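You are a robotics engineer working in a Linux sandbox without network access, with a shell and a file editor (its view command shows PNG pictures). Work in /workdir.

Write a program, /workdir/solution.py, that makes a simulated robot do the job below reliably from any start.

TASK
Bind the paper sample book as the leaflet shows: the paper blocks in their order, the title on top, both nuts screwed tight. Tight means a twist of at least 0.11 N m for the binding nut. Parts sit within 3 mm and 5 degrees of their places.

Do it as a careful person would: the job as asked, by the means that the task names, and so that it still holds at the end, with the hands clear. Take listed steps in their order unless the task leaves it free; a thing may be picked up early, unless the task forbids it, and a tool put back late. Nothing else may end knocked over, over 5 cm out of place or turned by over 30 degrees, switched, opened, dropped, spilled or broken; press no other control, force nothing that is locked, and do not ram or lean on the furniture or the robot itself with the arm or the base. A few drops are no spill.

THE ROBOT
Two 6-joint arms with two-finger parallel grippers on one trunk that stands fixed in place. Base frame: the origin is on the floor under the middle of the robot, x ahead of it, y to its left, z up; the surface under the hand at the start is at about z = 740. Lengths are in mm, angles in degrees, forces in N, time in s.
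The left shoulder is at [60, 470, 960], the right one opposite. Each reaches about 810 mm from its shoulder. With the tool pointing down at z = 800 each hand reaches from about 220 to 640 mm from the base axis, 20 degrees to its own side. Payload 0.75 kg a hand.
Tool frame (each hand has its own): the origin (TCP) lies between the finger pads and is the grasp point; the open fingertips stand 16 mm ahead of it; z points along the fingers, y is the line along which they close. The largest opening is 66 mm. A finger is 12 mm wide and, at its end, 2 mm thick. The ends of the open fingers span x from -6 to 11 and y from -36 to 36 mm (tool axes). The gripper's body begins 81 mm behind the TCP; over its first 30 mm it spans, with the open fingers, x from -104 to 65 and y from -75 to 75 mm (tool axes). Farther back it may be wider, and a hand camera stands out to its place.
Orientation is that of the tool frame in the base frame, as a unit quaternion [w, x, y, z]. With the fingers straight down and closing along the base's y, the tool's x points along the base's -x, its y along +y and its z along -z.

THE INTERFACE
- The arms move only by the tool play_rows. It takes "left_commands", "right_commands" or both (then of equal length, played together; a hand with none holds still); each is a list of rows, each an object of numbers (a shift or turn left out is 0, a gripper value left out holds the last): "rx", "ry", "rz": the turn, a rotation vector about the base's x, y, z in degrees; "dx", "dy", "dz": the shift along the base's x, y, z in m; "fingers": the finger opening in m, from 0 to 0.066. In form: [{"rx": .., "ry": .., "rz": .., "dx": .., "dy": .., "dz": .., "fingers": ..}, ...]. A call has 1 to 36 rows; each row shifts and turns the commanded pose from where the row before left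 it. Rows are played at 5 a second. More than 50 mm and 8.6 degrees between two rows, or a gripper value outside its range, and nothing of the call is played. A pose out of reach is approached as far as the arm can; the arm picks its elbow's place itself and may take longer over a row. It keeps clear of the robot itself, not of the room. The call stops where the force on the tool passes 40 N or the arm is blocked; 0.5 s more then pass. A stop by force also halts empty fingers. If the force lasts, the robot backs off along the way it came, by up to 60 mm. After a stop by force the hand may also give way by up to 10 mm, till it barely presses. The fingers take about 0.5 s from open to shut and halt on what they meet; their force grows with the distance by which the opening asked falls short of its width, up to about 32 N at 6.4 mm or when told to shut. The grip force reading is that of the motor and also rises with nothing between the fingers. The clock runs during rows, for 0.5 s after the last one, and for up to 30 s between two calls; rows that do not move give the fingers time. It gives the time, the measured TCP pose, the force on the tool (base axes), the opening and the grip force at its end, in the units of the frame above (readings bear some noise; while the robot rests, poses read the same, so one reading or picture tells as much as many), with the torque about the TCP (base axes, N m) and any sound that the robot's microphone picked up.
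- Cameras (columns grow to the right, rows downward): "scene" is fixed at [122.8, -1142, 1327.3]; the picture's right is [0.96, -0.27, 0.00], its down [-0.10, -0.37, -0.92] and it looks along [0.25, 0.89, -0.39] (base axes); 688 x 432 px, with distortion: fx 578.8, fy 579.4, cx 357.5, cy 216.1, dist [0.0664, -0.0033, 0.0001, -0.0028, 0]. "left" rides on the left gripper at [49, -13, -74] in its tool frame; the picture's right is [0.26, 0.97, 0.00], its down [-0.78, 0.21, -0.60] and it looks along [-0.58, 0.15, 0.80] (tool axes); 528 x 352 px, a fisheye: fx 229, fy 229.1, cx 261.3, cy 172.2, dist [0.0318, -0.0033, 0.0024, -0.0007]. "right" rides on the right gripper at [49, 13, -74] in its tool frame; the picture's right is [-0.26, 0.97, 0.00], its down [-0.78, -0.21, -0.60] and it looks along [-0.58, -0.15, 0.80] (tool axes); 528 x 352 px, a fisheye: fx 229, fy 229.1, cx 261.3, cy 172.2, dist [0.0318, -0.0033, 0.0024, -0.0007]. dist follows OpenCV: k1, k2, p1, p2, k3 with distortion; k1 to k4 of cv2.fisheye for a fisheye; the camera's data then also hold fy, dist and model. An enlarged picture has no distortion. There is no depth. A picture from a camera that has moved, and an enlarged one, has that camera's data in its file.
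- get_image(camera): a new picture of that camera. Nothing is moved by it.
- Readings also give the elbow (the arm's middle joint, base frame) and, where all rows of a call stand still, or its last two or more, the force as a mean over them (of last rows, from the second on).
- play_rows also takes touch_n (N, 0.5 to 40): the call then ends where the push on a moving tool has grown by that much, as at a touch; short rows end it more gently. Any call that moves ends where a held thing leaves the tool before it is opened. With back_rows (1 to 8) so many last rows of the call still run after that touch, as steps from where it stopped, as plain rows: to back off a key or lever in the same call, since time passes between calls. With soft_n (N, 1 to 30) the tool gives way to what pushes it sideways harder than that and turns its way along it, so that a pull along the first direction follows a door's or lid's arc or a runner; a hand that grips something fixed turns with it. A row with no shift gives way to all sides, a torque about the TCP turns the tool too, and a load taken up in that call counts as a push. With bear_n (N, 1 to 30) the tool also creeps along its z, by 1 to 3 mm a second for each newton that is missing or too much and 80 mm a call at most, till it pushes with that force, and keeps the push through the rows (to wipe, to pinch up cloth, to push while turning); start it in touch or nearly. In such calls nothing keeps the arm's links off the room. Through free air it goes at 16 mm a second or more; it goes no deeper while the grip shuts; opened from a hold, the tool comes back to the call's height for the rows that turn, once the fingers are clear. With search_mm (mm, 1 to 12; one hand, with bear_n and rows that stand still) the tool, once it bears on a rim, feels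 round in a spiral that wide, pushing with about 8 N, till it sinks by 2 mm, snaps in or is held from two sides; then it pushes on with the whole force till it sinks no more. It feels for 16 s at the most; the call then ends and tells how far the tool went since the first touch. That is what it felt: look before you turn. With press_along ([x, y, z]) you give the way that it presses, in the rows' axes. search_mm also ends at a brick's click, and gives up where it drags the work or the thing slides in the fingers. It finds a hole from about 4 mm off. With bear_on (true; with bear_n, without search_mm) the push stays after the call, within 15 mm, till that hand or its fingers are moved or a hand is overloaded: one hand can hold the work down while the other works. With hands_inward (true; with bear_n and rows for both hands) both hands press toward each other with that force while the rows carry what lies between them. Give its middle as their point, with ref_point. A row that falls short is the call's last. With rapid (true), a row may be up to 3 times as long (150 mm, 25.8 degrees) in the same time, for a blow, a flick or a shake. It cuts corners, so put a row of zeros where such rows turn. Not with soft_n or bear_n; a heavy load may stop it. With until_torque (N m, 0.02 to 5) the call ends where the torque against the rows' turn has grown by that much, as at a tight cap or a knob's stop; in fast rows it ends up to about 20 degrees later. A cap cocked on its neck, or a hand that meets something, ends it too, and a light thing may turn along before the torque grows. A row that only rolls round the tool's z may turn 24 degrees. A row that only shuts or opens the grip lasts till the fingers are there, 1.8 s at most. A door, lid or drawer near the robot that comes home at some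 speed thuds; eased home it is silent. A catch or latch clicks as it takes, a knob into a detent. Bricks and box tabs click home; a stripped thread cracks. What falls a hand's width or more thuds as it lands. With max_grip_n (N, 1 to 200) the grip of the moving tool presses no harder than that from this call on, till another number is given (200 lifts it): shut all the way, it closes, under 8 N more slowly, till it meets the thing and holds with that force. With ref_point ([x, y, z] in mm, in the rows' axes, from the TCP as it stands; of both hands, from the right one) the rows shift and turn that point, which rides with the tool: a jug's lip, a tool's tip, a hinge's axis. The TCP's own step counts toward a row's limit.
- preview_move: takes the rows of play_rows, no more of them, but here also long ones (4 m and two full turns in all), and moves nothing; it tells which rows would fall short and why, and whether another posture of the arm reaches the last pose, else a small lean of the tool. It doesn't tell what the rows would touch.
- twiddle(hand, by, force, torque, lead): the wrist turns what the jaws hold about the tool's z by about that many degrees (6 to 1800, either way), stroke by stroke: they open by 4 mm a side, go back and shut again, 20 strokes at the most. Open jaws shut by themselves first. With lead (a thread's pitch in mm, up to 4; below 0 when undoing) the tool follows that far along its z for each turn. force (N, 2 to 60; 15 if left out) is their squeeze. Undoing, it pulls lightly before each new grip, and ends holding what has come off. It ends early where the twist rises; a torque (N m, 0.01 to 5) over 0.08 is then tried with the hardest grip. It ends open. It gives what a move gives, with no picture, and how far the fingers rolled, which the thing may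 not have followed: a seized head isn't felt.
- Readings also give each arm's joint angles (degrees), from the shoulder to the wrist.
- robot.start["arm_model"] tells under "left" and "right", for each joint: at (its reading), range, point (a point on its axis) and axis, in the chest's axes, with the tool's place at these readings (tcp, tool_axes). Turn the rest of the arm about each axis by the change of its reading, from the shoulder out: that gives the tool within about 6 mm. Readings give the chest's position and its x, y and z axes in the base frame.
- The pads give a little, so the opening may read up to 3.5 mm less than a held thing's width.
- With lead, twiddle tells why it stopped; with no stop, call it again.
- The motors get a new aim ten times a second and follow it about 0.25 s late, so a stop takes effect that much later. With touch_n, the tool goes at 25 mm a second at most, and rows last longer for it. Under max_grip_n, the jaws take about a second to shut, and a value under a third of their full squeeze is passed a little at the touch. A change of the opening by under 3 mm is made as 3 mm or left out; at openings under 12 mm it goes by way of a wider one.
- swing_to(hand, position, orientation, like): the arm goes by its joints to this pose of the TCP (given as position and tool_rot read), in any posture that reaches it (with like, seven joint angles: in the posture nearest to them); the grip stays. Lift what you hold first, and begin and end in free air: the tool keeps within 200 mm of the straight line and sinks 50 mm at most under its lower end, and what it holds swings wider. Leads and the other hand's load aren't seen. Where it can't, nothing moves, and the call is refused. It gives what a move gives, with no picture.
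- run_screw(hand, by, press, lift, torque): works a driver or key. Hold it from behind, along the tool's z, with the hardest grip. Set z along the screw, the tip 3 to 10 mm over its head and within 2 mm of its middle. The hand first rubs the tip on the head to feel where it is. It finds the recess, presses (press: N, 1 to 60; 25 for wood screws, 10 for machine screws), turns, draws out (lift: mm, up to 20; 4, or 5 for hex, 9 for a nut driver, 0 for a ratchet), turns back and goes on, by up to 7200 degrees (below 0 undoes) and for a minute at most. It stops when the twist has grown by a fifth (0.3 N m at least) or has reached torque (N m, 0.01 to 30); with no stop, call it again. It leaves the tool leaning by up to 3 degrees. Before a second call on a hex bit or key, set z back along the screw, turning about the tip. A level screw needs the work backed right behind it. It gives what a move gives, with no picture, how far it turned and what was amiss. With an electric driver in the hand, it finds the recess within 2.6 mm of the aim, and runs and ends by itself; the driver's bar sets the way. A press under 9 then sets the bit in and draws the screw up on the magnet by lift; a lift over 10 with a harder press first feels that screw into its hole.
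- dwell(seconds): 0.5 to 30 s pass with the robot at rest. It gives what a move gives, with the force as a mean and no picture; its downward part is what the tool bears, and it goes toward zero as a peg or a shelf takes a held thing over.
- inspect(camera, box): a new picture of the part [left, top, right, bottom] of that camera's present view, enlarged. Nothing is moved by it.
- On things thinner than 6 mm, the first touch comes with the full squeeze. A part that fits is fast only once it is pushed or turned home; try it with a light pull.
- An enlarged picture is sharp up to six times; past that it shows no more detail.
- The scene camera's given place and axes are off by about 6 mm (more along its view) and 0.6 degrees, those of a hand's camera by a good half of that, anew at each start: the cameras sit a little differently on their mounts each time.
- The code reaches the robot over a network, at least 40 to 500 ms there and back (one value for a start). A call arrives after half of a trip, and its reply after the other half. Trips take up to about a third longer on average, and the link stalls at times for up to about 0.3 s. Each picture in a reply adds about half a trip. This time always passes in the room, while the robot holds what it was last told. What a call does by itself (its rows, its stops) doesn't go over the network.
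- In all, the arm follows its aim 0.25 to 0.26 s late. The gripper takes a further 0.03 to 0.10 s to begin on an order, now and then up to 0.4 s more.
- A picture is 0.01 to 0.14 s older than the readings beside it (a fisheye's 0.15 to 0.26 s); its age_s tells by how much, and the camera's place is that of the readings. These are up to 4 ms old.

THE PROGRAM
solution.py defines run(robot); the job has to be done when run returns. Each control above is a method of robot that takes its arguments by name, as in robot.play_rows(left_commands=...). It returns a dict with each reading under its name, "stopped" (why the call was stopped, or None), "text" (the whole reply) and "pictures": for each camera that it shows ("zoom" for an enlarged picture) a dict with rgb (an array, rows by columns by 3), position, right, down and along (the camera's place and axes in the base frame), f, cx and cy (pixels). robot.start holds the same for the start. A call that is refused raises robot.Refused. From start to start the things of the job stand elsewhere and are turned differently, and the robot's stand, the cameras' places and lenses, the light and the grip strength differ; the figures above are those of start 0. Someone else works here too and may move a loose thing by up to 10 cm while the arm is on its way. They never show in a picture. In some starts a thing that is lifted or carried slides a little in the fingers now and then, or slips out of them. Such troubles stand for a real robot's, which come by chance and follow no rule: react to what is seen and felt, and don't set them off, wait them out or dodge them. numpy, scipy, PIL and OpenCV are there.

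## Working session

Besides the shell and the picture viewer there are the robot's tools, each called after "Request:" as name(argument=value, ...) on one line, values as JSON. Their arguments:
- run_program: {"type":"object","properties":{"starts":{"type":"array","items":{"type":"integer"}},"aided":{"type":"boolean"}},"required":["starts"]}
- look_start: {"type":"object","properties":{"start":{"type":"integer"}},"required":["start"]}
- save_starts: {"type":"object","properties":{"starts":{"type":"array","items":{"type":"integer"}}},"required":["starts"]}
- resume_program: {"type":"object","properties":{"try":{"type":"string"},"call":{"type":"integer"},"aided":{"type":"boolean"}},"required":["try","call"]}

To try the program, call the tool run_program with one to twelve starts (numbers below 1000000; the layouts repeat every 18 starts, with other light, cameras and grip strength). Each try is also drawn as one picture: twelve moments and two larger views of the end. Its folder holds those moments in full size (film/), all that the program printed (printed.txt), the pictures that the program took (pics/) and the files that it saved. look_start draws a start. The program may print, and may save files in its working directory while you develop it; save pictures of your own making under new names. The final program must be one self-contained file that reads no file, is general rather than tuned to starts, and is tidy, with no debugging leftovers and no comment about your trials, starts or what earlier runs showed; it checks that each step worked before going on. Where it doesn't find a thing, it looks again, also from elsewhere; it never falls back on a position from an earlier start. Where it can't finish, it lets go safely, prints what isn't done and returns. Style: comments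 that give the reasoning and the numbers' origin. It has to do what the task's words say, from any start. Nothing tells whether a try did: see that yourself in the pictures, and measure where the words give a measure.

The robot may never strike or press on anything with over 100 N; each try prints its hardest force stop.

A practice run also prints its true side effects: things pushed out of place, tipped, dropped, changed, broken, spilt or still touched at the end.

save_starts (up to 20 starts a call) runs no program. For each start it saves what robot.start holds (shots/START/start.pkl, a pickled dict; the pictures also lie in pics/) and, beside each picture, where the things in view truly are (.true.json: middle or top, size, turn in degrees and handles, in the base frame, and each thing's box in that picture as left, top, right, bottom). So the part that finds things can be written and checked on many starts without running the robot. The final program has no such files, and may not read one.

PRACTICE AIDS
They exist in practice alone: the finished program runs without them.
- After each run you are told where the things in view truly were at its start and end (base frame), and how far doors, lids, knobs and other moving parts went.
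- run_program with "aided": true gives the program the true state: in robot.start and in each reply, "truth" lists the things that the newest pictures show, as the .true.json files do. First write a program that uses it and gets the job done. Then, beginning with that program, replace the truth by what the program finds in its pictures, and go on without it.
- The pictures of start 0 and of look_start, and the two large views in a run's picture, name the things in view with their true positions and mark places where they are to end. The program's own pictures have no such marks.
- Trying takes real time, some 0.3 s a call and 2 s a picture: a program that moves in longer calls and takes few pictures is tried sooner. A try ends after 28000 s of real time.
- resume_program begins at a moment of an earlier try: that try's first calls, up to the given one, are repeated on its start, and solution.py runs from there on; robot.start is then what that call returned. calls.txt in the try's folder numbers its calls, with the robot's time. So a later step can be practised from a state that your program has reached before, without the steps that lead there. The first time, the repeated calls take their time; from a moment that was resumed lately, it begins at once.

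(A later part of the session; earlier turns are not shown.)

```bash
cd /workdir; cat src/c_arm.py
```

```text
# ---------------------------------------------------------------- the arms

JOINTS = [0, 1, 3, 4, 5, 6]     # of the seven listed, the third does not move
REACH = 600.                    # shoulder to wrist; 606 would be the arm stretched straight
LEAST_REACH = 228.              # at about 205 the hand meets the arm's base
SPARE = (9, 3, 9, 9, 9, 9)      # degrees that a plan keeps from the joints' limits; the far parts need the shoulder's
HAND_LENGTH = 200.              # wrist to TCP
OPEN = 66.
TIP_Z = 16.                     # the fingertips' edge in the tool frame ...
PAD_X = 3.7                     # ... and its middle: it runs from x = -1.3 to 8.7
# One finger with a margin round it, y counted outward from its inner face.
FINGER_HULL = np.array([(-2, -.7, 17), (10, -.7, 17), (-2, 3, 17), (10, 3, 17),
                        (-32, 7.5, -66), (22, 7.5, -66), (-32, 62, -66), (22, 62, -66)], float)


def finger_outline(opening):
    """The tip edge and the straight back edge of both fingers (triangulated from pictures)."""
    y = opening / 2 - .1
    one = np.vstack([line((.7, y, TIP_Z), (5.7, y, TIP_Z), 12), line((-2, y + .2, 14), (-9.22, y + 2.24, -6), 20)])
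    return np.vstack([one, one * (1, -1, 1, 1, -1, 1, 1)])


def given_camera(picture):
    axes = np.array([picture['right'], picture['down'], picture['along']]).T
    return pose(Rotation.from_matrix(axes).as_matrix(), picture['position'])


class Arm:
    """One arm with its camera. Its poses are true ones: the readings with the calibration applied."""

    def __init__(self, robot, side):
        self.robot, self.side, self.sign = robot, side, 1 if side == 'left' else -1
        model, chest = robot.start['arm_model'][side], np.array(robot.start['chest position'])
        self.zero = np.array(model['at'])[JOINTS]
        self.pivots = np.array(model['point'])[JOINTS] + chest
        self.axes = np.array(model['axis'])[JOINTS]
        self.axes /= np.linalg.norm(self.axes, axis=1, keepdims=True)
        self.limits = np.array(model['range'])[JOINTS]
        self.flange = pose(Rotation.from_matrix(np.array(model['tool_axes']).T).as_matrix(), model['tcp'] + chest)
        self.shoulder = self.pivots[1]
        self.offset, self.flex = np.zeros(6), np.zeros(6)      # what the motors' readings leave out
        self.lag_change = np.zeros((2, 6))
        self.command, self.anchored = None, False              # joint angles of the commanded pose
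        self.other = None                                      # the other arm
        self.load, self.held = None, None                      # the thing in the hand, and its pose there
        self.read(robot.start)
        self.lens = robot.start['pictures'][side]
        self.mount, self.mount_covariance = inv(self.tool()) @ given_camera(self.lens), None
        self.cast = View(self.lens, given_camera(self.lens), self.mount, self.opening).measure_cast()

    # -- geometry

    def chain(self, q):
        """The tool's pose for these joint angles, and its shift and turn per degree of each."""
        T, axes, pivots = np.eye(4), [], []
        for axis, pivot, angle in zip(self.axes, self.pivots, q - self.zero):
            axes.append(T[:3, :3] @ axis)
            pivots.append(T[:3, :3] @ pivot + T[:3, 3])
            joint = turn(*axis * angle)
            joint[:3, 3] = pivot - joint[:3, :3] @ pivot
            T = T @ joint
        T = T @ self.flange
        return T, np.vstack([np.radians(np.cross(axes, T[:3, 3] - pivots)).T, np.transpose(axes)])

    def lever(self, q):
        """The lever of the hand's weight about each joint, as a part of its usual length."""
        T, slopes = self.chain(q)
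        sink = np.degrees(slopes[2]) + np.cross(slopes[3:].T, -HAND_LENGTH / 2 * T[:3, 2])[:, 2]
        return -sink / (400, 400, 250, 50, 50, 400)

    def swung(self, angle):
        """How everything that the arm has measured moves if its first joint is off by this angle."""
        return shift(*self.pivots[0]) @ turn(*self.axes[0] * angle) @ shift(*-self.pivots[0])

    def tool(self, q=None):
        q = self.q if q is None else q
        return self.chain(q + self.offset + self.flex * self.lever(q))[0]

    def solve(self, T, q):
        for _ in range(40):
            now, slopes = self.chain(q)
            step = np.linalg.lstsq(slopes, difference(T, now), rcond=None)[0]
            q = q + step * min(1, 15 / (abs(step).max() + 1e-9))
            if abs(step).max() < 1e-3:
                break
        return q

    def stretch(self, T):
        return np.linalg.norm(T[:3, 3] - HAND_LENGTH * T[:3, 2] - self.shoulder)

    def joints_for(self, T, near=None, margin=3):
        """The readings at which the tool is truly at T (elbow up); None if it cannot get there."""
        if not 170 < self.stretch(T) <= REACH + 2:
            return None
        if near is None:
            x, y = T[:2, 3] - self.shoulder[:2]
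            swing = -self.sign * np.degrees(np.arctan2(y, x))
            near = np.array([swing, 20, 85, 0, 75, wrap(swing + self.sign * (yaw_of(T) - 180))])
        q = self.solve(T, near)
        q = q - self.offset - self.flex * self.lever(q)
        q[5] = wrap(q[5])
        return q if ((q > self.limits[:, 0] + margin) & (q < self.limits[:, 1] - margin)).all() else None

    def can_reach(self, *poses):
        """Whether it gets to these poses with something to spare, for the joints and for its own base."""
        return all(self.stretch(T) > LEAST_REACH and self.joints_for(T, margin=SPARE) is not None for T in poses)

    # -- readings

    def read(self, reply):
        self.reply = reply
        self.opening = reply[self.side + '_grip_width']
        # The angles come rounded to 0.1 degrees, a millimetre at the tool; the pose refines them.
        q = np.array(reply[self.side + '_joint angles'])[JOINTS]
        w, x, y, z = reply[self.side + '_tool_rot']
        T, slopes = self.chain(q)
        miss = difference(pose(Rotation.from_quat([x, y, z, w]).as_matrix(), reply[self.side + '_position']), T)
        weight = np.array([.5, .5, .5, 1, 1, 1])
        self.q = q + np.linalg.lstsq(np.vstack([slopes * weight[:, None], np.eye(6)]),
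                                     np.r_[miss * weight, np.zeros(6)], rcond=None)[0]
        return reply

    def preview(self):
        """A stand-in for the picture that the camera would take now, to tell where things would show."""
        return View(self.lens, self.tool() @ self.mount, self.mount, self.opening, self.cast)

    def look(self, points=None, margin=12, at_load=False):
        """A new picture: the whole view, or an enlargement round these points."""
        if points is None:
            picture = self.robot.get_image(camera=self.side)['pictures'][self.side]
        else:
            whole = self.preview()
            pixels = np.clip(whole.pixels(points), 0, whole.size)
            low, high = np.maximum(pixels.min(0) - margin, 0), np.minimum(pixels.max(0) + margin, whole.size)
            picture = self.robot.inspect(camera=self.side, box=[int(v) for v in (*low, *high)])['pictures']['zoom']
        view = View(picture, self.tool() @ self.mount, self.mount, self.opening, self.cast)
        view.q, view.picture = self.q, picture
        if self.load and not at_load:
            view.hide(self.tool() @ self.held, self.load.corners() * 1.04)
        return view

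    def calibrate_mount(self):
        """Finds where the camera truly sits (up to 7 mm from its given place) from the open fingers."""
        view = self.look(carry(self.tool(), finger_outline(OPEN)[:, :3]), 30)
        view.clear[:] = 1
        outline = finger_outline(self.opening)
        fit = max((Fit(view, self.tool() @ shift(*start), lambda eye: outline, (9, 9, 9, .3, .3, .3), 3)
                   for start in product((-4, 0, 4), repeat=3)), key=lambda fit: fit.share)
        if fit.share > .9:
            self.mount, self.mount_covariance = inv(fit.pose) @ view.camera, fit.covariance
        return fit.share > .9

    def calibrate(self, sightings):
        """Fits the joints' offsets so that the parts lie level, at their heights, and at the same
        place in every view. Each sighting is a part and its Fit."""
        def weight(covariance, shift_error, turn_error):
            floor = np.diag(np.repeat([shift_error, turn_error], 3) ** 2)
            return np.linalg.cholesky(np.linalg.inv(covariance + floor)).T
        weights = [weight(fit.covariance, .4, .2) for part, fit in sightings]      # the joints' play
        parts, mount = {part: fit.pose for part, fit in sightings}, self.mount
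        prior = np.diag(1 / np.r_[.01, [2.5] * 5, [.5] * 6, [1] * 6, [50, 50, 1, 10] * len(parts)])
        prior[12:18, 12:18] = weight(self.mount_covariance, .1, .01)

        def misses(values):
            self.offset, self.flex, self.mount = values[:6], values[6:12], inv(from_vector(values[12:18])) @ mount
            for (part, T), (x, y, z, yaw) in zip(parts.items(), values[18:].reshape(-1, 4)):
                part.pose = lying(T[0, 3] + x, T[1, 3] + y, part.floor + z, yaw_of(T) + yaw)
            return np.concatenate([prior @ values] + [
                w @ to_vector(inv(part.pose) @ self.tool(fit.view.q) @ self.mount @ inv(fit.view.camera) @ fit.pose)
                for (part, fit), w in zip(sightings, weights)])
        values = np.zeros(len(prior))
        for scale in (10, 2):       # a part that someone moved between two views must not count
            values = least_squares(misses, values, loss='cauchy', f_scale=scale, max_nfev=15).x
        misses(values)

    # -- moving

    def lag(self):
        """How far each joint stays off its command after moving up (first row) or down (second).
        Friction and sag, measured on moves both ways; the shoulder's grows with the arm's stretch."""
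        sag = 1.5 * self.lever(self.q)[1]
        return np.array([[-.13, .3, 0, -.2, -.22, -.2], [.1, sag, .95, .2, .2, .17]]) + self.lag_change

    def anchor(self):
        """Sets the command outright. It is not known at first, nor after a call that was cut short."""
        command = self.q - self.lag().mean(0)
        T = self.chain(command)[0]
        x, y, z, w = Rotation.from_matrix(T[:3, :3]).as_quat()
        self.read(self.robot.swing_to(hand=self.side, position=T[:3, 3].tolist(), orientation=[w, x, y, z],
                                      like=self.reply[self.side + '_joint angles']))
        self.command, self.anchored = command, True

    def play(self, commands, opening=None):
        """Plays commands given as joint angles, after setting the fingers if an opening is given.
        Returns why the call was cut short, or None."""
        path = [self.command]
        for q in commands:      # a row may take 50 mm and 8.6 degrees, or 24 if it only rolls
            step, change = difference(self.chain(q)[0], self.chain(path[-1])[0]), q - path[-1]
            size = max(np.linalg.norm(step[:3]) / 40, np.linalg.norm(step[3:]) / 7) if change[:5].any() else abs(change[5]) / 23
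            path += list(np.linspace(path[-1], q, int(size) + 2)[1:])
        poses = [self.chain(q)[0] for q in path]
        steps = [difference(b, a) / (1000, 1000, 1000, 1, 1, 1) for a, b in zip(poses, poses[1:])]
        rows = [] if opening is None else [{'fingers': opening / 1000}]
        rows += [dict(zip(('dx', 'dy', 'dz', 'rx', 'ry', 'rz'), step.tolist())) for step in steps] + [{'dz': 0.}]
        self.command = path[-1]
        for first in range(0, len(rows), 36):
            reply = self.read(self.robot.play_rows(**{self.side + '_commands': rows[first:first + 36]}))
            stopped = reply['stopped'] or ('out of reach' if 'out of reach' in reply['text'] else None)
            if stopped:     # that sets the commands of both arms to where they were then
                for arm in (self, self.other):
                    arm.read(reply)
                    arm.command, arm.anchored = arm.q, False
                break
        self.check_load()
        return stopped

    def check_load(self):
        if self.load and self.opening < self.grasp - min(6, self.grasp / 2):
            thing, self.load = self.load, None
            thing.pose = self.tool() @ self.held
            raise Slipped(f'the {thing.name} has slipped out of the {self.side} hand')

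    def move(self, goal, stride=30.):
        """Goes straight to the goal, some `stride` mm a row, each joint commanded ahead by its lag."""
        end = self.joints_for(goal)
        if end is None:
            raise Trouble(f'the {self.side} arm cannot reach {goal[:3, 3].round()}')
        begin, here = self.q, self.tool()[:3, 3]
        travel = end - begin
        roll = abs(travel[5] - travel[0]) + abs(travel[3:5]).max() / 2 + abs(travel[[1, 2, 4]].sum())
        count = int(np.ceil(1.3 * max(np.linalg.norm(goal[:3, 3] - here) / stride, roll / 5, .5)))
        shares = np.linspace(0, 1, count + 1)
        shares -= .3 * np.sin(2 * np.pi * shares) / (2 * np.pi)       # eases in and out
        path = [begin]
        for share in shares[1:-1]:
            q = begin + share * travel
            between = self.joints_for(pose(self.tool(q)[:3, :3], here + share * (goal[:3, 3] - here)), q)
            path.append(q if between is None else between)
        path.append(end)
        up, down = self.lag()
        ways = np.clip(np.diff(path, axis=0) / np.diff(shares)[:, None] / .15, -1, 1)
        stopped = self.play([q - (up + down) / 2 - way * (up - down) / 2 for q, way in zip(path[1:], ways)])
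        if not stopped:     # friction differs from robot to robot, and sag from pose to pose
            moved = np.array([travel > .5, travel < -.5]) & (abs(self.q - end) < 1.5)
            self.lag_change = .9 * self.lag_change + .5 * moved * (self.q - end)
        return stopped

    def relax(self):
        """Commands each joint to the middle of its play, where it neither moves nor pushes."""
        self.play([self.q - self.lag().mean(0)])

    def roll(self, angle, opening=None):
        """Turns the last joint alone to this angle, as fast as a row may."""
        return self.play([np.r_[self.command[:5], angle]], opening)

    def fingers(self, opening):
        self.play([], opening)

    def close_on(self, thing, width):
        """Shuts the fingers; tells whether they hold something of that width (the pads give a little)."""
        self.fingers(0)
        if width - 3.6 < self.opening < width + 2:
            self.load, self.held, self.grasp = thing, inv(self.tool()) @ thing.pose, self.opening
        return self.load is not None

    def let_go(self, opening=OPEN):
        self.load = None
        self.fingers(opening)

    def lower(self, gate, held, tolerance, depth):
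        """Lowers the frame `held`, which rides with the tool, through the gate and straight on by
        `depth`, or till it meets something. Returns how far below the gate it has got.

        Every move shakes the joints by some tenths of a degree, but one that is commanded to the
        middle of its play mostly stays put. So the wrist alone takes aim, and once that is within
        the tolerance the shoulder alone goes down.
        """
        up, down = self.lag()
        command = self.q - (up + down) / 2
        command[1] = self.q[1] - up[1] - .3 * (down[1] - up[1])
        bias = -(up + down)[3:] / 2
        sways = [(0, 3.5), (0, -3.5), (3.5, 0), (-3.5, 0)] * 2
        self.trace = []
        for _ in range(70):
            tool, slopes = self.tool(), self.chain(self.q + self.offset)[1]
            now = tool @ held
            slopes[:3] += np.radians(np.cross(slopes[3:].T, now[:3, 3] - tool[:3, 3])).T
            slopes, height = slopes[np.ix_([0, 1, 2, 5], [1, 3, 4, 5])], now[2, 3] - gate[2, 3]
            push = (command[1] - self.q[1] + up[1]) * -slopes[2, 0]               # in mm, of about 1.2 N each
            # A hole may catch on the shoulder below a post's thread; swaying under a light push frees it.
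            caught = push > 3 and 8 < -height < depth - 3 and len(sways) > 0
            miss = difference(gate @ shift(*sways.pop(0)) if caught else gate, now)[[0, 1, 2, 5]]
            if caught:
                stride, miss[2] = 5 - push, 0
            elif height < -4:
                stride = np.clip(depth + height + .7, 1.5, 4)
                miss[2] = -stride
            else:
                stride = min(max(2.5, height - 6), max(1.5, depth + height + .7))
                miss[2] = -height if height > 0 else -stride / 2       # the height at which the aim counts
            step = np.linalg.solve(slopes, miss)
            aside = np.linalg.norm((slopes[:, 1:] @ step[1:]) * (1, 1, 0, .7))     # a degree is 0.7 mm at the holes
            self.trace.append((height, aside, push, caught))
            blocked = push > (8 if height < -4 else 5) and not caught
            if height < -depth or blocked or (abs(height) < .7 and aside > 2.5 * tolerance):
                break
            bias += .25 * np.clip(step[1:], -.4, .4) * (height > 0)
            slack = .15 if height > -4 else .22         # the wrist's own friction
            command[3:] = self.q[3:] + step[1:] + bias + np.clip(.6 * step[1:], -slack, slack)
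            if aside < tolerance or not .7 < height < 8:
                command[1] += stride / -slopes[2, 0]
            if self.play([command.copy()]):
                break
        return -height
```

```bash
cd /workdir; cat src/d_parts.py src/e_bench.py
```

```text
# ---------------------------------------------------------------- the parts
# A flat part's frame: origin in the middle of its underside, x along it, y toward its holes.
# Sizes are as measured in enlarged pictures.

TABLE, BOARD = 740., 748.
RISER = 756.            # the flat parts start on ribs of the boards, this high
HOLES = np.array([(40., 18.), (-40., 18.)])     # the right arm's and the left arm's
HOLE_RADIUS, POST_RADIUS, POST_TOP = 3.4, 2.9, 56.2
LABEL = np.array([(45, 3), (-45, 3), (-45, -23), (45, -23)])    # the corners of the title's label


class Part:
    """A cover or a block of paper, and where it was last seen."""

    least_share = .85       # a true match gives over 0.9, one the wrong way round 0.73

    def __init__(self, name, colour, length, width, thickness, floor=RISER):
        self.name, self.colour, self.floor = name, colour, floor
        self.half, self.thickness, self.top = np.array([length, width]) / 2, thickness, thickness
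        self.titled = name == 'front cover'     # its white label tells it from the back cover
        self.pose, self.seen_by = None, None
        self.on_book = False                    # if so, it may lie on any colour

    def corners(self):
        return np.array([(x * self.half[0], y * self.half[1], z) for x, y, z in product((-1, 1), (-1, 1), (0, self.top))])

    def border(self, eye):
        """Where its colour ends: at the lower edge of a side that faces the eye, else at the upper."""
        edges = []
        for axis, sign in product((0, 1), (-1, 1)):
            rise = self.thickness if eye[axis] * sign > self.half[axis] else 0
            a, b = np.r_[self.half - 2, self.top - rise], np.r_[2 - self.half, self.top - rise]
            a[axis] = b[axis] = sign * self.half[axis]
            edges.append(line(a, b, 36 if axis else 18, rise))
        return np.vstack(edges)

    def outline(self, eye):
        return np.vstack([self.border(eye)] + [circle((*hole, self.top), HOLE_RADIUS, 20) for hole in HOLES])

    def matches(self, blob):
        """Whether a patch of its colour may be this part, or some of it."""
        if self.colour == 'white' and blob.contrast < 1.15:     # the table, too, is grey in some lights
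            return False
        if self.colour == 'purple' and (blob.white > .1) != self.titled:
            return False
        return blob.area > (4000 if blob.whole else 900) and blob.length < 190 and blob.width < 125

    def mask(self, view):
        return view.colours == COLOUR[self.colour]

    def spot(self, view):
        """The patches that may be this part, the likeliest first."""
        pixels, corner = view.plan(self.floor + self.top)
        mask, colours, brightness = (view.sample(image, pixels, cv2.INTER_NEAREST) for image in
                                     (self.mask(view).astype(np.uint8), view.colours, view.rgb[..., 1]))
        mask = cv2.morphologyEx(mask, cv2.MORPH_OPEN, np.ones((4, 4)))
        blobs = [Blob(contour, colours, brightness, corner)
                 for contour in cv2.findContours(mask, cv2.RETR_EXTERNAL, cv2.CHAIN_APPROX_SIMPLE)[0]
                 if cv2.contourArea(contour) > 60]
        blobs = [blob for blob in blobs if (self.on_book or blob.grounded > .55) and self.matches(blob)]
        return sorted(blobs, key=lambda blob: -blob.area * (self.on_book + blob.grounded))

    def guesses(self, view, blob, level):
        """The poses that it may have if the patch is this part."""
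        top = np.r_[blob.centre, self.floor + self.top]
        places = [top]
        if blob.whole:      # the patch's length tells its distance, should it not lie where it did
            places.append(view.eye + (top - view.eye) * 2 * self.half[0] / blob.length)
        excess = carry(turn(z=blob.yaw), (blob.length / 2 - self.half[0], 0, 0))
        places += [top + excess, top - excess]      # a shadow may have changed either end of the patch
        return [lying(x, y, z - self.top, blob.yaw) @ turn(x=roll)
                for roll, (x, y, z) in product((0, -16, 16) if level > 8 else (0,), places)]

    def match(self, view, guesses, level):
        """The first good Fit from these guesses, or None. `level`: how many degrees it may lean, or seem to."""
        for guess in guesses:
            best = max((Fit(view, guess @ turn(z=flip), self.outline, (8, 8, 8, level, level, 5), 5) for flip in (0, 180)),
                       key=lambda fit: fit.matched.sum())
            if best.share > self.least_share and best.visible.mean() > .6:
                return best

    def measure(self, view, blob, level=None):
        return self.match(view, self.guesses(view, blob, level), level)


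def flank_points(eye, centre, radius):
    """Where the lines of sight graze an upright cylinder."""
    away = np.array(eye[:2]) - centre
    bearing, spread = np.arctan2(away[1], away[0]), np.arccos(min(1, radius / np.linalg.norm(away)))
    return [centre + radius * np.array([np.cos(a), np.sin(a)]) for a in (bearing - spread, bearing + spread)]


def post_outline(eye, hole, foot):
    """A post from height `foot` up: its flanks as far as the chamfer, and the flat disc at its tip."""
    flanks = [line((*p, foot + 2), (*p, POST_TOP - 2), 14) for p in flank_points(eye, hole, POST_RADIUS)]
    return np.vstack(flanks + [circle((*hole, POST_TOP), 2, 16)])


class Book(Part):
    """The back cover with its posts, known by the topmost of the layers threaded on them."""

    least_share = .72       # the layers have play on the posts, so not all of the outline can match at once

    def __init__(self):
        super().__init__('book', 'purple', 127, 60, 3, TABLE)
        self.layers = 0
        self.nuts = [False, False]      # whether each post has its nut on

    def add(self, part):
        self.layers += 1
        self.top += part.thickness
        self.colour, self.titled, self.half, self.thickness = part.colour, part.titled, part.half, part.thickness

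    def corners(self):
        return np.vstack([super().corners(), np.c_[HOLES, [POST_TOP] * 2]])

    def tips(self, eye, foot=POST_TOP - 13):
        """The bare posts from that height up."""
        return np.vstack([np.zeros((0, 7))] + [post_outline(eye, hole, max(foot, self.top))
                                               for hole, taken in zip(HOLES, self.nuts) if not taken])

    def outline(self, eye):
        label = [line((*a, self.top), (*b, self.top), 16) for a, b in zip(LABEL, np.roll(LABEL, 1, 0)) if self.titled]
        return np.vstack([self.border(eye), self.tips(eye, 0), *label])


class Nut(Part):
    """A knurled nut, alike at both ends. Its frame: origin in its middle, z along the bore."""

    # Radius and height of its rims, from the mouth of the bore round to the other face.
    RIMS = np.array([(4.1, 5), (9.05, 5), (9.8, 4.2), (9.8, -4.2), (9.05, -5), (4.1, -5)])

    def __init__(self):
        super().__init__('nut', 'yellow', 20, 20, 5, BOARD)

    def corners(self):
        return np.vstack([circle((0, 0, z), 10.5, 8)[:, :3] for z in (-5, 5)])

    @classmethod
    def outline(cls, eye):
        """The face toward the eye, and the silhouette: where a band that shows meets one that doesn't."""
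        rims = cls.RIMS * (1, np.sign(eye[2]))
        rings = [circle((0, 0, z), radius, 36) for radius, z in rims]
        shows = [((eye - ring[:, :3]) * np.c_[ring[:, :2] / a[0] * (a[1] - b[1]), np.full(36, b[0] - a[0])]).sum(1) > 0
                 for ring, a, b in zip(rings, rims, rims[1:])]
        edges = [rings[k][shows[k - 1] != shows[k]] for k in range(1, 5)]
        if abs(eye[2]) > .25 * np.linalg.norm(eye):
            edges[:1] = rings[:2]
        if np.linalg.norm(eye[:2]) > .3 * np.linalg.norm(eye):
            flanks = flank_points(eye, (0, 0), 9.8)
            edges += [line((*p, -4), (*p, 4), 5) for p in flanks]
        return np.vstack(edges)

    def mask(self, view):
        """Brass, and the glare where it mirrors a lamp."""
        glare = (view.rgb[..., :2].min(2) > 240) & (view.clear > 0)
        return ndimage.binary_fill_holes(super().mask(view) | glare)

    def matches(self, blob):
        return 120 < blob.area < 750 and blob.length < 36

    def guesses(self, view, blob, level):
        """It may lie flat and, unless a level is given, lean on a board's edge or stand on its rim."""
        middle = np.r_[blob.centre, self.floor + self.top]
        sight = (view.eye - middle) / (view.eye - middle)[2]
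        # Its side mirrors the ground, so the patch may be just its face, on a post too.
        guesses = [shift(*middle + lift * sight - (0, 0, min(lift, 5))) for lift in (0, 5, 10)]
        if level is None:
            guesses += [lying(*middle, yaw) @ turn(y=tilt)
                        for tilt, yaw in (*product((40,), range(0, 360, 45)), *product((85,), range(0, 180, 20)))]
        return guesses + ([] if self.pose is None else [self.pose])

    def match(self, view, guesses, level):
        """The clearest Fit from these guesses, or None."""
        leans = [2 if tilt_of(guess) < 1 else 15 for guess in guesses]
        fits = [Fit(view, guess, self.outline, (5, 5, 5, lean, lean, .1), 3) for guess, lean in zip(guesses, leans)]
        best = max(fits, key=lambda fit: fit.share + fit.clarity)
        if best.share + best.clarity < 1.68 or best.visible.mean() < .6:     # true matches give over 1.75, false under 1.55
            return None
        if tilt_of(best.pose) < 18:        # nothing here props it up so little
            best.pose = shift(*best.pose[:3, 3])
        elif best.pose[2, 2] < 0:
            best.pose = best.pose @ DOWN
        return best


class Blob:
    """A patch of one colour in a plan: its enclosing rectangle and what lies in and round it."""

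    def __init__(self, contour, plan, brightness, corner):
        centre, sides, angle = cv2.minAreaRect(contour)
        self.centre, self.length, self.width = corner + centre, max(sides), min(sides)
        self.yaw = angle if sides[0] >= sides[1] else angle + 90
        x, y, w, h = cv2.boundingRect(contour)
        near, bright = (np.pad(image, 14)[y:y + h + 28, x:x + w + 28] for image in (plan, brightness))
        outside = np.ones_like(near)
        cv2.fillConvexPoly(outside, cv2.convexHull(contour) - (x - 14, y - 14), 0)
        distance = cv2.distanceTransform(outside, cv2.DIST_L2, 3)
        self.area = int((outside == 0).sum())
        self.white = (near[outside == 0] == COLOUR['white']).mean()
        self.whole = (near[distance < 3] == 0).mean() < .01
        around = (distance > 4) & (distance < 14) & (near > 0)
        # Real things lie on wood or table; the leaflet's drawings are surrounded by white.
        ground = [COLOUR[c] for c in ('wood', 'table', 'shaded table')]
        self.grounded = np.isin(near[around], ground).sum() / max(1, around.sum())
        self.contrast = bright[outside == 0].mean() * around.sum() / max(1, bright[around].sum())


# ---------------------------------------------------------------- finding things

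TRAVEL = 835.       # fingertips this high clear the posts, with a part in the hand too
SURVEY = 275.       # a camera this high over a thing keeps the hand clear of the leaflet
STATIONS = [(400, 300), (530, 300), (400, 60), (280, 300), (620, 330), (530, 60), (280, 60), (450, 500)]


class Bench:
    """Both arms and what they know of the table."""

    def __init__(self, robot):
        self.robot = robot
        self.arms = [Arm(robot, side) for side in ('left', 'right')]
        self.arms[0].other, self.arms[1].other = self.arms[::-1]
        self.busy, self.undone = None, []
        self.book = Book()
        # In the order of the leaflet's steps.
        self.layers = [Part(colour + ' block', colour, 124.8, 57.8, 8)
                       for colour in ('blue', 'green', 'yellow', 'pink', 'white')]
        self.layers.append(Part('front cover', 'purple', 127, 60, 3))
        self.surveys = []
        for arm in self.arms:
            self.note(arm, arm.preview())

    def note(self, arm, view):
        view.q = arm.q
        self.surveys.append((arm, view))
        return view

    def nearest_arm(self, point):
        return min(self.arms, key=lambda arm: np.linalg.norm(arm.shoulder[:2] - point[:2]))

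    def park(self, arm):
        self.travel(arm, lying(280, 400 * arm.sign, 950, 180) @ DOWN)

    def go(self, arm, goal, height=TRAVEL):
        """Takes this arm to the goal, once the other one is out of its way."""
        if self.busy not in (None, arm):
            self.park(self.busy)
        self.busy = arm
        return self.travel(arm, goal, height)

    def travel(self, arm, goal, height=TRAVEL):
        """Up, across and down: the fingertips cross at this height at least."""
        here = arm.tool()
        stops = [goal]
        if np.linalg.norm(goal[:2, 3] - here[:2, 3]) > 10 or abs(difference(goal, here)[3:]).max() > 10:
            rises = [height - carry(T, (0, 0, TIP_Z))[2] for T in (here, goal)]
            stops = [self.leaned(arm, shift(z=rise) @ T) for T, rise in zip((here, goal), rises) if rise > 3] + stops
        for stop in stops:
            stopped = arm.move(stop)
            if stopped:
                return stopped
            if not arm.anchored and carry(stop, (0, 0, TIP_Z))[2] > height - 5:
                arm.anchor()

    @staticmethod
    def leaned(arm, T, pivot=None, most=45):
        """The pose, leaned toward the shoulder about the pivot as far as it takes to reach it."""
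        pivot = T[:3, 3] if pivot is None else pivot
        x, y = (pivot - arm.shoulder)[:2] / np.linalg.norm((pivot - arm.shoulder)[:2])
        for angle in range(0, most + 1, 1):
            goal = shift(*pivot) @ turn(y * angle, -x * angle) @ shift(*-pivot) @ T
            if arm.stretch(goal) < REACH - 3:
                break
        return goal

    def overlook(self, arm, point, distance, yaw=None, slant=.18):
        """The pose from which the camera sees the point from that far, in the part of the picture
        that the fingers leave free: `slant` is the tangent of its angle with the tool's z."""
        if yaw is None:
            yaw = np.degrees(np.arctan2(*(arm.shoulder - point)[1::-1]))
        aim = arm.mount[:3, 3] + distance * np.array([-slant, 0, 1])
        return self.leaned(arm, lying(*point, yaw) @ DOWN @ shift(*-aim), np.array(point, float))

    def survey(self, arm, x, y):
        goal = self.overlook(arm, np.array([x, y, RISER]), SURVEY)
        if arm.can_reach(goal):
            self.go(arm, goal)
            return self.note(arm, arm.look())

    def search(self, thing, recognise, since=0):
        """Looks over the table till `recognise(view)` gives a result; it also gives the places that
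        deserve a closer look. Pictures from number `since` on are tried first."""
        views, leads, followed = [view for arm, view in self.surveys[since:]], [], []
        if thing.pose is not None:
            leads.append(thing.pose[:2, 3])
        stations = [np.array([x, y * arm.sign]) for arm in sorted(self.arms, key=lambda a: a is not self.busy)
                    for x, y in STATIONS]
        while views or leads or stations:
            if views:
                result, places = recognise(views.pop())
                if result is not None:
                    return result
                leads += [p for p in places if p[0] > 150 and np.linalg.norm(p - self.nearest_arm(p).shoulder[:2]) < 780]
                continue
            place = leads.pop(0) if leads else stations.pop(0)
            if all(np.linalg.norm(place - done) > 30 for done in followed):
                followed.append(place)
                view = self.survey(self.nearest_arm(place), *place)
                views += [view] if view else []
        raise Trouble(f'the {thing.name} is nowhere to be seen')

    def find(self, part, since=0, level=4):
        def recognise(view):
            blobs = part.spot(view)[:2]
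            fits = [part.measure(view, blob, level) for blob in blobs]
            fits = [fit for fit in fits if fit and fit.share > part.least_share + .03 and fit.visible.mean() > .8]
            return fits[0].pose if fits else None, [blob.centre for blob in blobs]
        part.pose = self.search(part, recognise, since)

    def sight(self, arm, part, level=None, margin=15):
        """Measures the part in an enlarged picture from where the hand is. None if it isn't there."""
        view = arm.look(carry(part.pose, part.corners() * (*1 + margin / part.half, 1)))
        # Should its colour mislead, its edges still show whether it lies where it did.
        for guesses in [part.guesses(view, blob, level) for blob in part.spot(view)[:2]] + [[part.pose]]:
            fit = part.match(view, guesses, level)
            if fit:
                part.pose, part.seen_by = fit.pose, arm
                return fit

    def calibrate(self, arm):
        """The readings are degrees off the true angles; the parts near this arm serve as its target."""
        parts = sorted(self.layers, key=lambda part: np.linalg.norm(part.pose[:3, 3] - arm.shoulder))[:3]
        parts.sort(key=lambda part: part.pose[0, 3])
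        # Three rolls of the hand, and the same parts from places well apart.
        visits = [(parts[0], 190, 180), (parts[2], 190, 180), (parts[2], 245, -90), (parts[0], 245, -90), (parts[1], 245, 90)]
        sightings = []
        for target, distance, yaw in visits:
            self.go(arm, self.overlook(arm, target.pose[:3, 3], distance, yaw * arm.sign))
            if arm.mount_covariance is None:
                arm.calibrate_mount()
            for part in parts:
                if part is target or arm.preview().shows(carry(part.pose, part.corners() * (.8, .8, 1))).mean() > .7:
                    fit = self.sight(arm, part, 5)
                    sightings += [(part, fit)] if fit else []
        if len(sightings) < 5 or arm.mount_covariance is None:
            raise Trouble(f'the {arm.side} camera cannot be calibrated')
        arm.calibrate(sightings)

    def hover(self, arm):
        self.go(arm, self.overlook(arm, carry(self.book.pose, (0, 0, 20)), 220))

    def reconcile(self):
        """No arm can tell by itself how far its first joint is off, so their places differ by up to
        30 mm. The true angles are those at which both see the back cover in the same place."""
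        book, seen = self.book, {}

        def misses(angles):
            one, other = (arm.swung(angle) @ seen[arm] for arm, angle in zip(self.arms, angles))
            return np.r_[difference(one, other)[[0, 1, 5]] / (2, 2, .8), angles / 2.5]      # each in its usual errors
        for arm in self.arms[::-1] * 3:
            self.hover(arm)
            if self.sight(arm, book, 1, 40):
                seen[arm] = book.pose
            else:
                seen.clear()
                self.find(book, len(self.surveys), 1)
            angles = least_squares(misses, np.zeros(2)).x if len(seen) == 2 else None
            if angles is not None:
                print('  reconcile', angles, misses(angles))
            if angles is not None and abs(misses(angles)).max() < 3:      # else someone has moved it between the looks
                for each, angle in zip(self.arms, angles):
                    each.offset[0] += angle
                    for part in self.layers + [book]:
                        part.pose = each.swung(angle * (part.seen_by is each)) @ part.pose
                break
        for arm, view in self.surveys:
            view.camera = arm.tool(view.q) @ arm.mount
```

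```bash
cd /workdir; cat src/f_bind.py src/h_run.py
```

```text
# ---------------------------------------------------------------- the layers

BOOK_YAW = -90.     # as the layers lie, holes away from the robot
NEAREST_SITE = 300.  # at x = 260 the hand that holds the book would meet the robot's trunk
EASY_STRETCH = 545.  # beyond this the arm is so straight that its height wavers by millimetres


def pinch(lean=0.):
    """The tool's pose about the middle of the fingertips' edge, its wrist leaned toward -x."""
    return turn(y=-lean) @ DOWN @ shift(-PAD_X, 0, -TIP_Z)


def inward(arm):
    """The turn from a part's frame, as it lies on the book, to one whose x points away from this arm."""
    return turn(z=90 - 90 * arm.sign)


def both_tips(fit):
    return fit.share > .85 and min(fit.matched[fit.outline[:, 0] * side > 0].sum() for side in (-1, 1)) >= 8


class Binder(Bench):
    """Threads the layers onto the posts."""

    def choose_site(self):
        """The free place on the table that both arms reach best. It lies between the loose parts,
        for there the table is sure to go on."""
        corners = np.vstack([carry(part.pose, part.corners())[:, :2] for part in self.layers])
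        self.survey(self.busy, corners[:, 0].min() - 10, corners[:, 1].mean() / 2)
        cells = np.stack(np.meshgrid(np.arange(150., 700, 5), np.arange(-300., 300, 5), TABLE), -1)[:, :, 0]
        bare = [COLOUR[name] for name in ('table', 'shaded table', 'white', 'room')]
        free = np.any([np.isin(view.sample(view.colours, view.pixels(cells), cv2.INTER_NEAREST), bare)
                       for arm, view in self.surveys], 0)
        free |= (abs(carry(inv(self.book.pose), cells)[..., :2]) < self.book.half + 25).all(2)
        free = ndimage.binary_closing(free, np.ones((2, 2)))
        hull = cv2.convexHull(corners.astype(np.float32))
        room = ndimage.binary_erosion(free, np.ones((33, 19)))      # the book, and some 18 mm all round
        places = [p for p in cells[room] if p[0] >= NEAREST_SITE and cv2.pointPolygonTest(hull, p[:2].tolist(), False) > 0]
        if not places:
            raise Trouble('there is no room for the book between the boards')
        best = min(places, key=lambda p: max(np.linalg.norm(p - arm.shoulder) for arm in self.arms))
        self.site = lying(*best, BOOK_YAW)

    def locate(self, thing, arm):
        """Measures the thing from where the hand is; if it has gone, looks for it and returns False."""
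        before, level = thing.pose, 1 if thing is self.book else 12
        if not self.sight(arm, thing, level):
            self.find(thing, len(self.surveys), level)
            return False
        return (abs(difference(thing.pose, before)) < (20, 20, 8, 5, 5, 10)).all()

    def plan_carry(self):
        """A grip on a post, and the way along which it brings the book nearest to the site."""
        book, start = self.book, self.book.pose
        lift = 0 if book.layers else 30         # with paper on it, it is too heavy for one post, and slides
        holes = [hole for hole, taken in zip(HOLES, book.nuts) if not taken]
        swing = wrap(BOOK_YAW - yaw_of(start))
        for share, lean in product((1, .5, 0), (0, 12, 24, 36)):
            count = int(abs(share * swing) // 30) + 2
            way = [lying(*start[:2, 3] + t * (self.site - start)[:2, 3], start[2, 3] + lift, yaw_of(start) + t * share * swing)
                   for t in np.linspace(0, 1, count)]
            plans = []
            for arm, hole, yaw in product(self.arms, holes, range(0, 360, 30)):
                grip = shift(*hole, max(POST_TOP - 24, book.top + 2 + lean / 12)) @ turn(z=yaw) @ pinch(lean)
                stretch = max(arm.stretch(T @ grip) for T in way)
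                poses = [T @ grip for T in (start, shift(z=65) @ start, *way)]
                if stretch < REACH - 15 and arm.can_reach(*poses):
                    joints = [arm.joints_for(T) for T in poses]
                    if abs(np.diff(joints, axis=0)).max() < 90:
                        plans.append((stretch + abs(np.array(joints)[:, 5]).max() / 2, arm, grip, way))
            if plans:
                return min(plans, key=lambda plan: plan[0])[1:]
        raise Trouble('the back cover is out of reach')

    def place_book(self, tolerance):
        """Brings the back cover to the site (in x, y and yaw), for neither arm reaches far past the middle."""
        book = self.book
        for _ in range(10):
            if (abs(difference(self.site, book.pose)[[0, 1, 5]]) < tolerance).all() or all(book.nuts):
                return
            arm = self.plan_carry()[0]
            self.hover(arm)
            if not self.locate(book, arm):
                continue
            planned, grip, way = self.plan_carry()
            if planned is not arm:
                continue
            self.go(arm, shift(z=45) @ book.pose @ grip)
            arm.fingers(36)
            arm.move(shift(z=20) @ book.pose @ grip, 10)
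            arm.move(book.pose @ grip, 10)
            with suppress(Slipped):
                if arm.close_on(book, 2 * POST_RADIUS):
                    for T in way:
                        arm.move(T @ inv(arm.held), 20)
                    book.pose = lying(*way[-1][:2, 3], book.pose[2, 3], yaw_of(way[-1]))
                    if not book.layers:
                        self.set_down(arm, book.pose)
            self.withdraw(arm, 36, 50)
            self.hover(arm)
            self.locate(book, arm)
        raise Trouble('the back cover cannot be brought within reach of both arms')

    @staticmethod
    def set_down(arm, place, beyond=3):
        """Lowers the load onto its place; the command goes a little farther, to be sure it rests."""
        arm.move(shift(z=10) @ place @ inv(arm.held), 8)
        arm.move(shift(z=-beyond) @ place @ inv(arm.held), 5)
        arm.load.pose = place

    def withdraw(self, arm, opening, height):
        arm.let_go(opening)
        arm.move(self.leaned(arm, shift(z=height) @ arm.tool()), 15)
        if opening < OPEN:
            arm.fingers(OPEN)

    def plan_grip(self, part):
        """The arm, and its pose in the part's frame: across the part's width, the camera toward the
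        other arm. To spare reach the hand leans toward its own side, and if need be toward the robot."""
        sink = max(.5, 6.5 - part.thickness)     # how far the fingertips stand below the part's underside
        over_posts = shift(z=POST_TOP) @ self.book.pose
        choices = [(lean, 0, 0) for lean in (*range(0, 26, 5), -5, -10, -15)]
        choices += [(25, 15, 0), (25, 15, 3), (28, 30, 5), (32, 35, 6), (32, 45, 9), (32, 48, 12)]
        for arm in sorted(self.arms, key=lambda arm: np.linalg.norm(arm.shoulder - part.pose[:3, 3])):
            for lean, along, roll in choices:
                grip = shift(z=-sink) @ turn(x=roll) @ inward(arm) @ shift(x=-along) @ pinch(lean)
                easy = arm.stretch(over_posts @ grip) < EASY_STRETCH or lean >= 25
                if (easy and arm.stretch(part.pose @ grip) < REACH - 8
                        and arm.can_reach(over_posts @ grip, part.pose @ grip, shift(z=45) @ part.pose @ grip)):
                    return arm, grip
        raise Trouble(f'the {part.name} is out of reach')

    @staticmethod
    def take(arm, part, grip):
        """Goes down round the part from just above it and shuts the fingers. Tells whether they hold it."""
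        for height in (28, 14, 0):
            arm.move(shift(z=height) @ part.pose @ grip, 8)
        print('  pick miss', difference(part.pose @ grip, arm.tool()))
        if arm.close_on(part, 2 * part.half[1]):
            arm.held[1, 3] = inv(grip)[1, 3]        # the fingers have pushed it to their middle
            return True

    def pick(self, part):
        for aside in (0, 0, 0, 12, -12, 24, -24):      # a rib or a neighbour may be in a finger's way
            arm, grip = self.plan_grip(part)
            grip = shift(x=aside) @ grip
            self.go(arm, shift(z=45) @ part.pose @ grip)
            if not self.locate(part, arm) or not arm.can_reach(part.pose @ grip):
                continue
            if self.take(arm, part, grip):
                return arm, grip
            self.withdraw(arm, OPEN, 45)
        raise Trouble(f'the {part.name} cannot be picked up')

    @staticmethod
    def measure_load(arm, view):
        """Finds how the part lies in the fingers now. Tells whether it could."""
        part, expected = arm.load, arm.tool() @ arm.held
        for slides in ([(0, 0, 0)], product((0, -10, 10), (0, -7, 7), (0, -12, 12))):
            fit = max((Fit(view, expected @ shift(x, 0, z) @ turn(y=pitch), part.outline, (6, 3, 4, 5, 8, 3), 4)
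                       for x, z, pitch in slides), key=lambda fit: fit.matched.sum())
            if fit.share > .8:
                print('  held change', to_vector(inv(expected) @ fit.pose), 'share %.2f' % fit.share)
                arm.held = inv(arm.tool()) @ fit.pose
                view.hide(fit.pose, part.corners() * 1.03)
                return True
        print('  load not made out', fit.share)

    def viewpoint(self, arm, tried):
        """A new place for the load, in the book's frame, at which it and the fingers hide the tips least."""
        view, load = arm.preview(), arm.tool() @ arm.held
        view.hide(load, arm.load.corners() * 1.03)
        room = np.minimum(cv2.distanceTransform(view.clear, cv2.DIST_L2, 3), 4)     # in pixels; 4 are about 2 mm

        def rating(place):
            T = load @ shift(*-place)       # the book as it would then lie before the camera
            points = self.book.tips(carry(inv(T), view.eye), POST_TOP - 7)[:, :3]
            free = view.sample(room, view.pixels(carry(T, points))[None])[0]
            # The nearer it is to where it is going, the less the arm's errors change on the way.
            return min(free[points[:, 0] * side > 0].mean() for side in (-1, 1)) - np.linalg.norm(place[:2]) / 50
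        places = np.array(list(product(range(-48, 49, 4), range(-34, -13, 2), [POST_TOP + 13])))
        return max((p for p in places if all(np.linalg.norm(p - done) > 5 for done in tried)
                    and arm.stretch(self.book.pose @ shift(*p) @ inv(arm.held)) < REACH + 15), key=rating, default=places[0])

    def aim_at_posts(self, arm):
        """Holds the part beside the posts' tips, so that one picture shows both. Tells whether it did."""
        book, part, tried = self.book, arm.load, []
        for _ in range(4):
            tried.append(self.viewpoint(arm, tried))
            print('  viewpoint', tried[-1][:2])
            self.go(arm, self.leaned(arm, book.pose @ shift(*tried[-1]) @ inv(arm.held), most=10), TABLE + POST_TOP + 12)
            view = arm.look(np.vstack([carry(arm.tool() @ arm.held, part.corners() * 1.1), carry(book.pose, book.corners())]),
                            at_load=True)
            if not self.measure_load(arm, view):
                continue
            for x, y in product((0, -7, 7), repeat=2):      # a try that failed may have pushed the book
                rough = Fit(view, book.pose @ shift(x, y), book.outline, (5, 5, 2, .5, .5, 4), 4)
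                fit = Fit(view, rough.pose, book.tips, (2, 2, 2, .3, .3, 2), 1.5)
                if both_tips(fit):
                    print('  tips', to_vector(inv(book.pose) @ fit.pose), 'share %.2f %.2f vis %.2f' % (rough.share, fit.share, fit.visible.mean()))
                    book.pose = fit.pose
                    return True
            print('  no tips')

    def slide_down(self, arm):
        """Lowers the part along the posts. Returns how far below their tips it has got."""
        depth = arm.lower(self.book.pose @ shift(z=POST_TOP), arm.held, .6, POST_TOP - self.book.top - .5)
        print('  lower %.1f short' % (POST_TOP - self.book.top - depth), ' '.join('%.0f/%.1f' % t[:2] + 'S' * int(t[3]) for t in arm.trace), 'push %.1f' % arm.trace[-1][2])
        return depth

    def thread(self, arm):
        """Threads the part in the hand onto the posts and down to the stack. Tells whether it has."""
        arm.move(self.leaned(arm, shift(z=20) @ arm.tool()), 8)
        for _ in range(8):
            if not self.aim_at_posts(arm):
                break
            arm.move(self.book.pose @ shift(z=POST_TOP + 7) @ inv(arm.held), 10)
            if self.slide_down(arm) > 5:       # more than the fingers and the arm give when it rests on the tips
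                arm.load.pose = arm.tool() @ arm.held
                return True
            arm.move(shift(z=14) @ arm.tool(), 8)

    def view_book(self, arm, distance=195):
        """Brings the camera over the book, whose length then runs down the picture."""
        self.go(arm, self.overlook(arm, carry(self.book.pose, (0, 0, self.book.top)), distance,
                                   yaw_of(self.book.pose @ inward(arm)), slant=.3))

    def check_book(self, arm):
        """Each arm has its own small errors, so it measures the book for itself."""
        for distance in (195, 195, 220, 180, 245, 205):
            if self.book.seen_by is not arm:
                self.view_book(arm, distance)
                if not self.locate(self.book, arm):
                    self.book.seen_by = None
                self.place_book((35, 40, 20))
        if self.book.seen_by is not arm:
            raise Trouble('the book cannot be measured')

    def gap_below(self, arm, part):
        """How far above the stack the part is, if both posts go through it; else None."""
        book = self.book
        if np.linalg.norm(part.pose[:2, 3] - book.pose[:2, 3]) > 60:
            return None
        self.view_book(arm)
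        view = arm.look(carry(book.pose, book.corners() * (1.25, 1.5, 1)))
        part.on_book = True
        for part.floor in (TABLE + book.top, TABLE + (book.top + POST_TOP) / 2):
            layer = next(filter(None, (part.measure(view, blob, 12) for blob in part.spot(view)[:2])), None)
            if layer:
                break
        part.on_book, part.floor = False, RISER
        if not layer:
            return None
        part.pose = layer.pose
        T = part.pose @ turn(z=180 * (abs(wrap(yaw_of(part.pose) - yaw_of(book.pose))) > 90))
        x, y, z = carry(T, (*HOLES.mean(0), 0))
        foot = min(POST_TOP - 5, z - book.pose[2, 3] + part.thickness)
        posts = Fit(view, lying(x, y, book.pose[2, 3], yaw_of(T)) @ shift(*-HOLES.mean(0)),
                    lambda eye: book.tips(eye, foot), (1, 1, 3, .3, .3, 1), 2)
        if both_tips(posts):
            book.pose, book.seen_by = posts.pose, arm
        holes = carry(inv(book.pose) @ T, np.c_[HOLES, (0, 0)])
        print('  gaps', holes[:, 2] - book.top, 'off', (holes[:, :2] - HOLES).ravel(), 'shares %.2f %.2f' % (layer.share, posts.share), to_vector(posts.pose), 'tilt %.1f' % tilt_of(T))
        if abs(holes[:, :2] - HOLES).max() < 7 and holes[:, 2].max() < POST_TOP - 2:
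            part.pose = T
            return holes[:, 2].max() - book.top

    def add_layer(self, part):
        book = self.book
        self.check_book(self.plan_grip(part)[0])
        for _ in range(8):
            arm, grip = self.pick(part)
            lost = False
            with suppress(Slipped):
                lost = not self.thread(arm)
                if lost:        # back to where it lay, to have a free view of the book
                    self.go(arm, shift(z=25) @ part.pose @ inv(arm.held))
                    self.set_down(arm, part.pose)
            for _ in range(5):
                self.withdraw(arm, OPEN, max(20, TRAVEL - arm.tool()[2, 3] + TIP_Z))
                gap = self.gap_below(arm, part)
                if gap is None:
                    break
                if gap < 3.5:       # seated ones read within 2 mm, jammed ones over 5
                    return book.add(part)
                self.go(arm, shift(z=45) @ part.pose @ grip)
                with suppress(Slipped):
                    if self.take(arm, part, grip):
                        self.slide_down(arm)
            else:
                break
            if lost:
                book.seen_by = None
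                self.check_book(arm)
            self.find(part, len(self.surveys), 12)
        raise Trouble(f'the {part.name} is not down on the stack')


# ---------------------------------------------------------------- the job

class Job(Fastener):
    def prepare(self):
        for arm in self.arms:
            arm.anchor()
            self.park(arm)
        for part in self.layers + [self.book]:
            self.find(part)
        for arm in self.arms:
            self.calibrate(arm)
        self.reconcile()
        self.choose_site()
        self.choose_shelves()
        self.place_book((15, 15, 10))

    def steps(self):
        return [('laying the back cover ready', self.prepare),
                *[(f'threading the {part.name}', partial(self.add_layer, part)) for part in self.layers],
                ('screwing on the first nut', self.add_nut), ('screwing on the second nut', self.add_nut)]

    def clear_hands(self):
        """Puts back what a hand still holds, lets go and takes both hands away."""
        for arm in sorted(self.arms, key=lambda arm: arm is not self.busy):
            with suppress(Trouble, self.robot.Refused):
                if arm.load:
                    self.travel(arm, shift(z=25) @ arm.load.pose @ inv(arm.held))
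                    self.set_down(arm, arm.load.pose)
            with suppress(Trouble, self.robot.Refused):
                if arm.opening < OPEN - 5 or arm.load:
                    self.withdraw(arm, min(OPEN, arm.opening + 12), 45)
            with suppress(Trouble, self.robot.Refused):
                self.park(arm)


def run(robot):
    job = Job(robot)
    steps = job.steps()
    try:
        while steps:
            steps[0][1]()
            steps.pop(0)
    except (Trouble, robot.Refused) as trouble:
        print(f'Stopped: {trouble}.')
    job.clear_hands()
    undone = job.undone + [name for name, step in steps]
    print(f'Not done: {", ".join(undone)}.' if undone else 'The book is bound, and both nuts are tight.')
```

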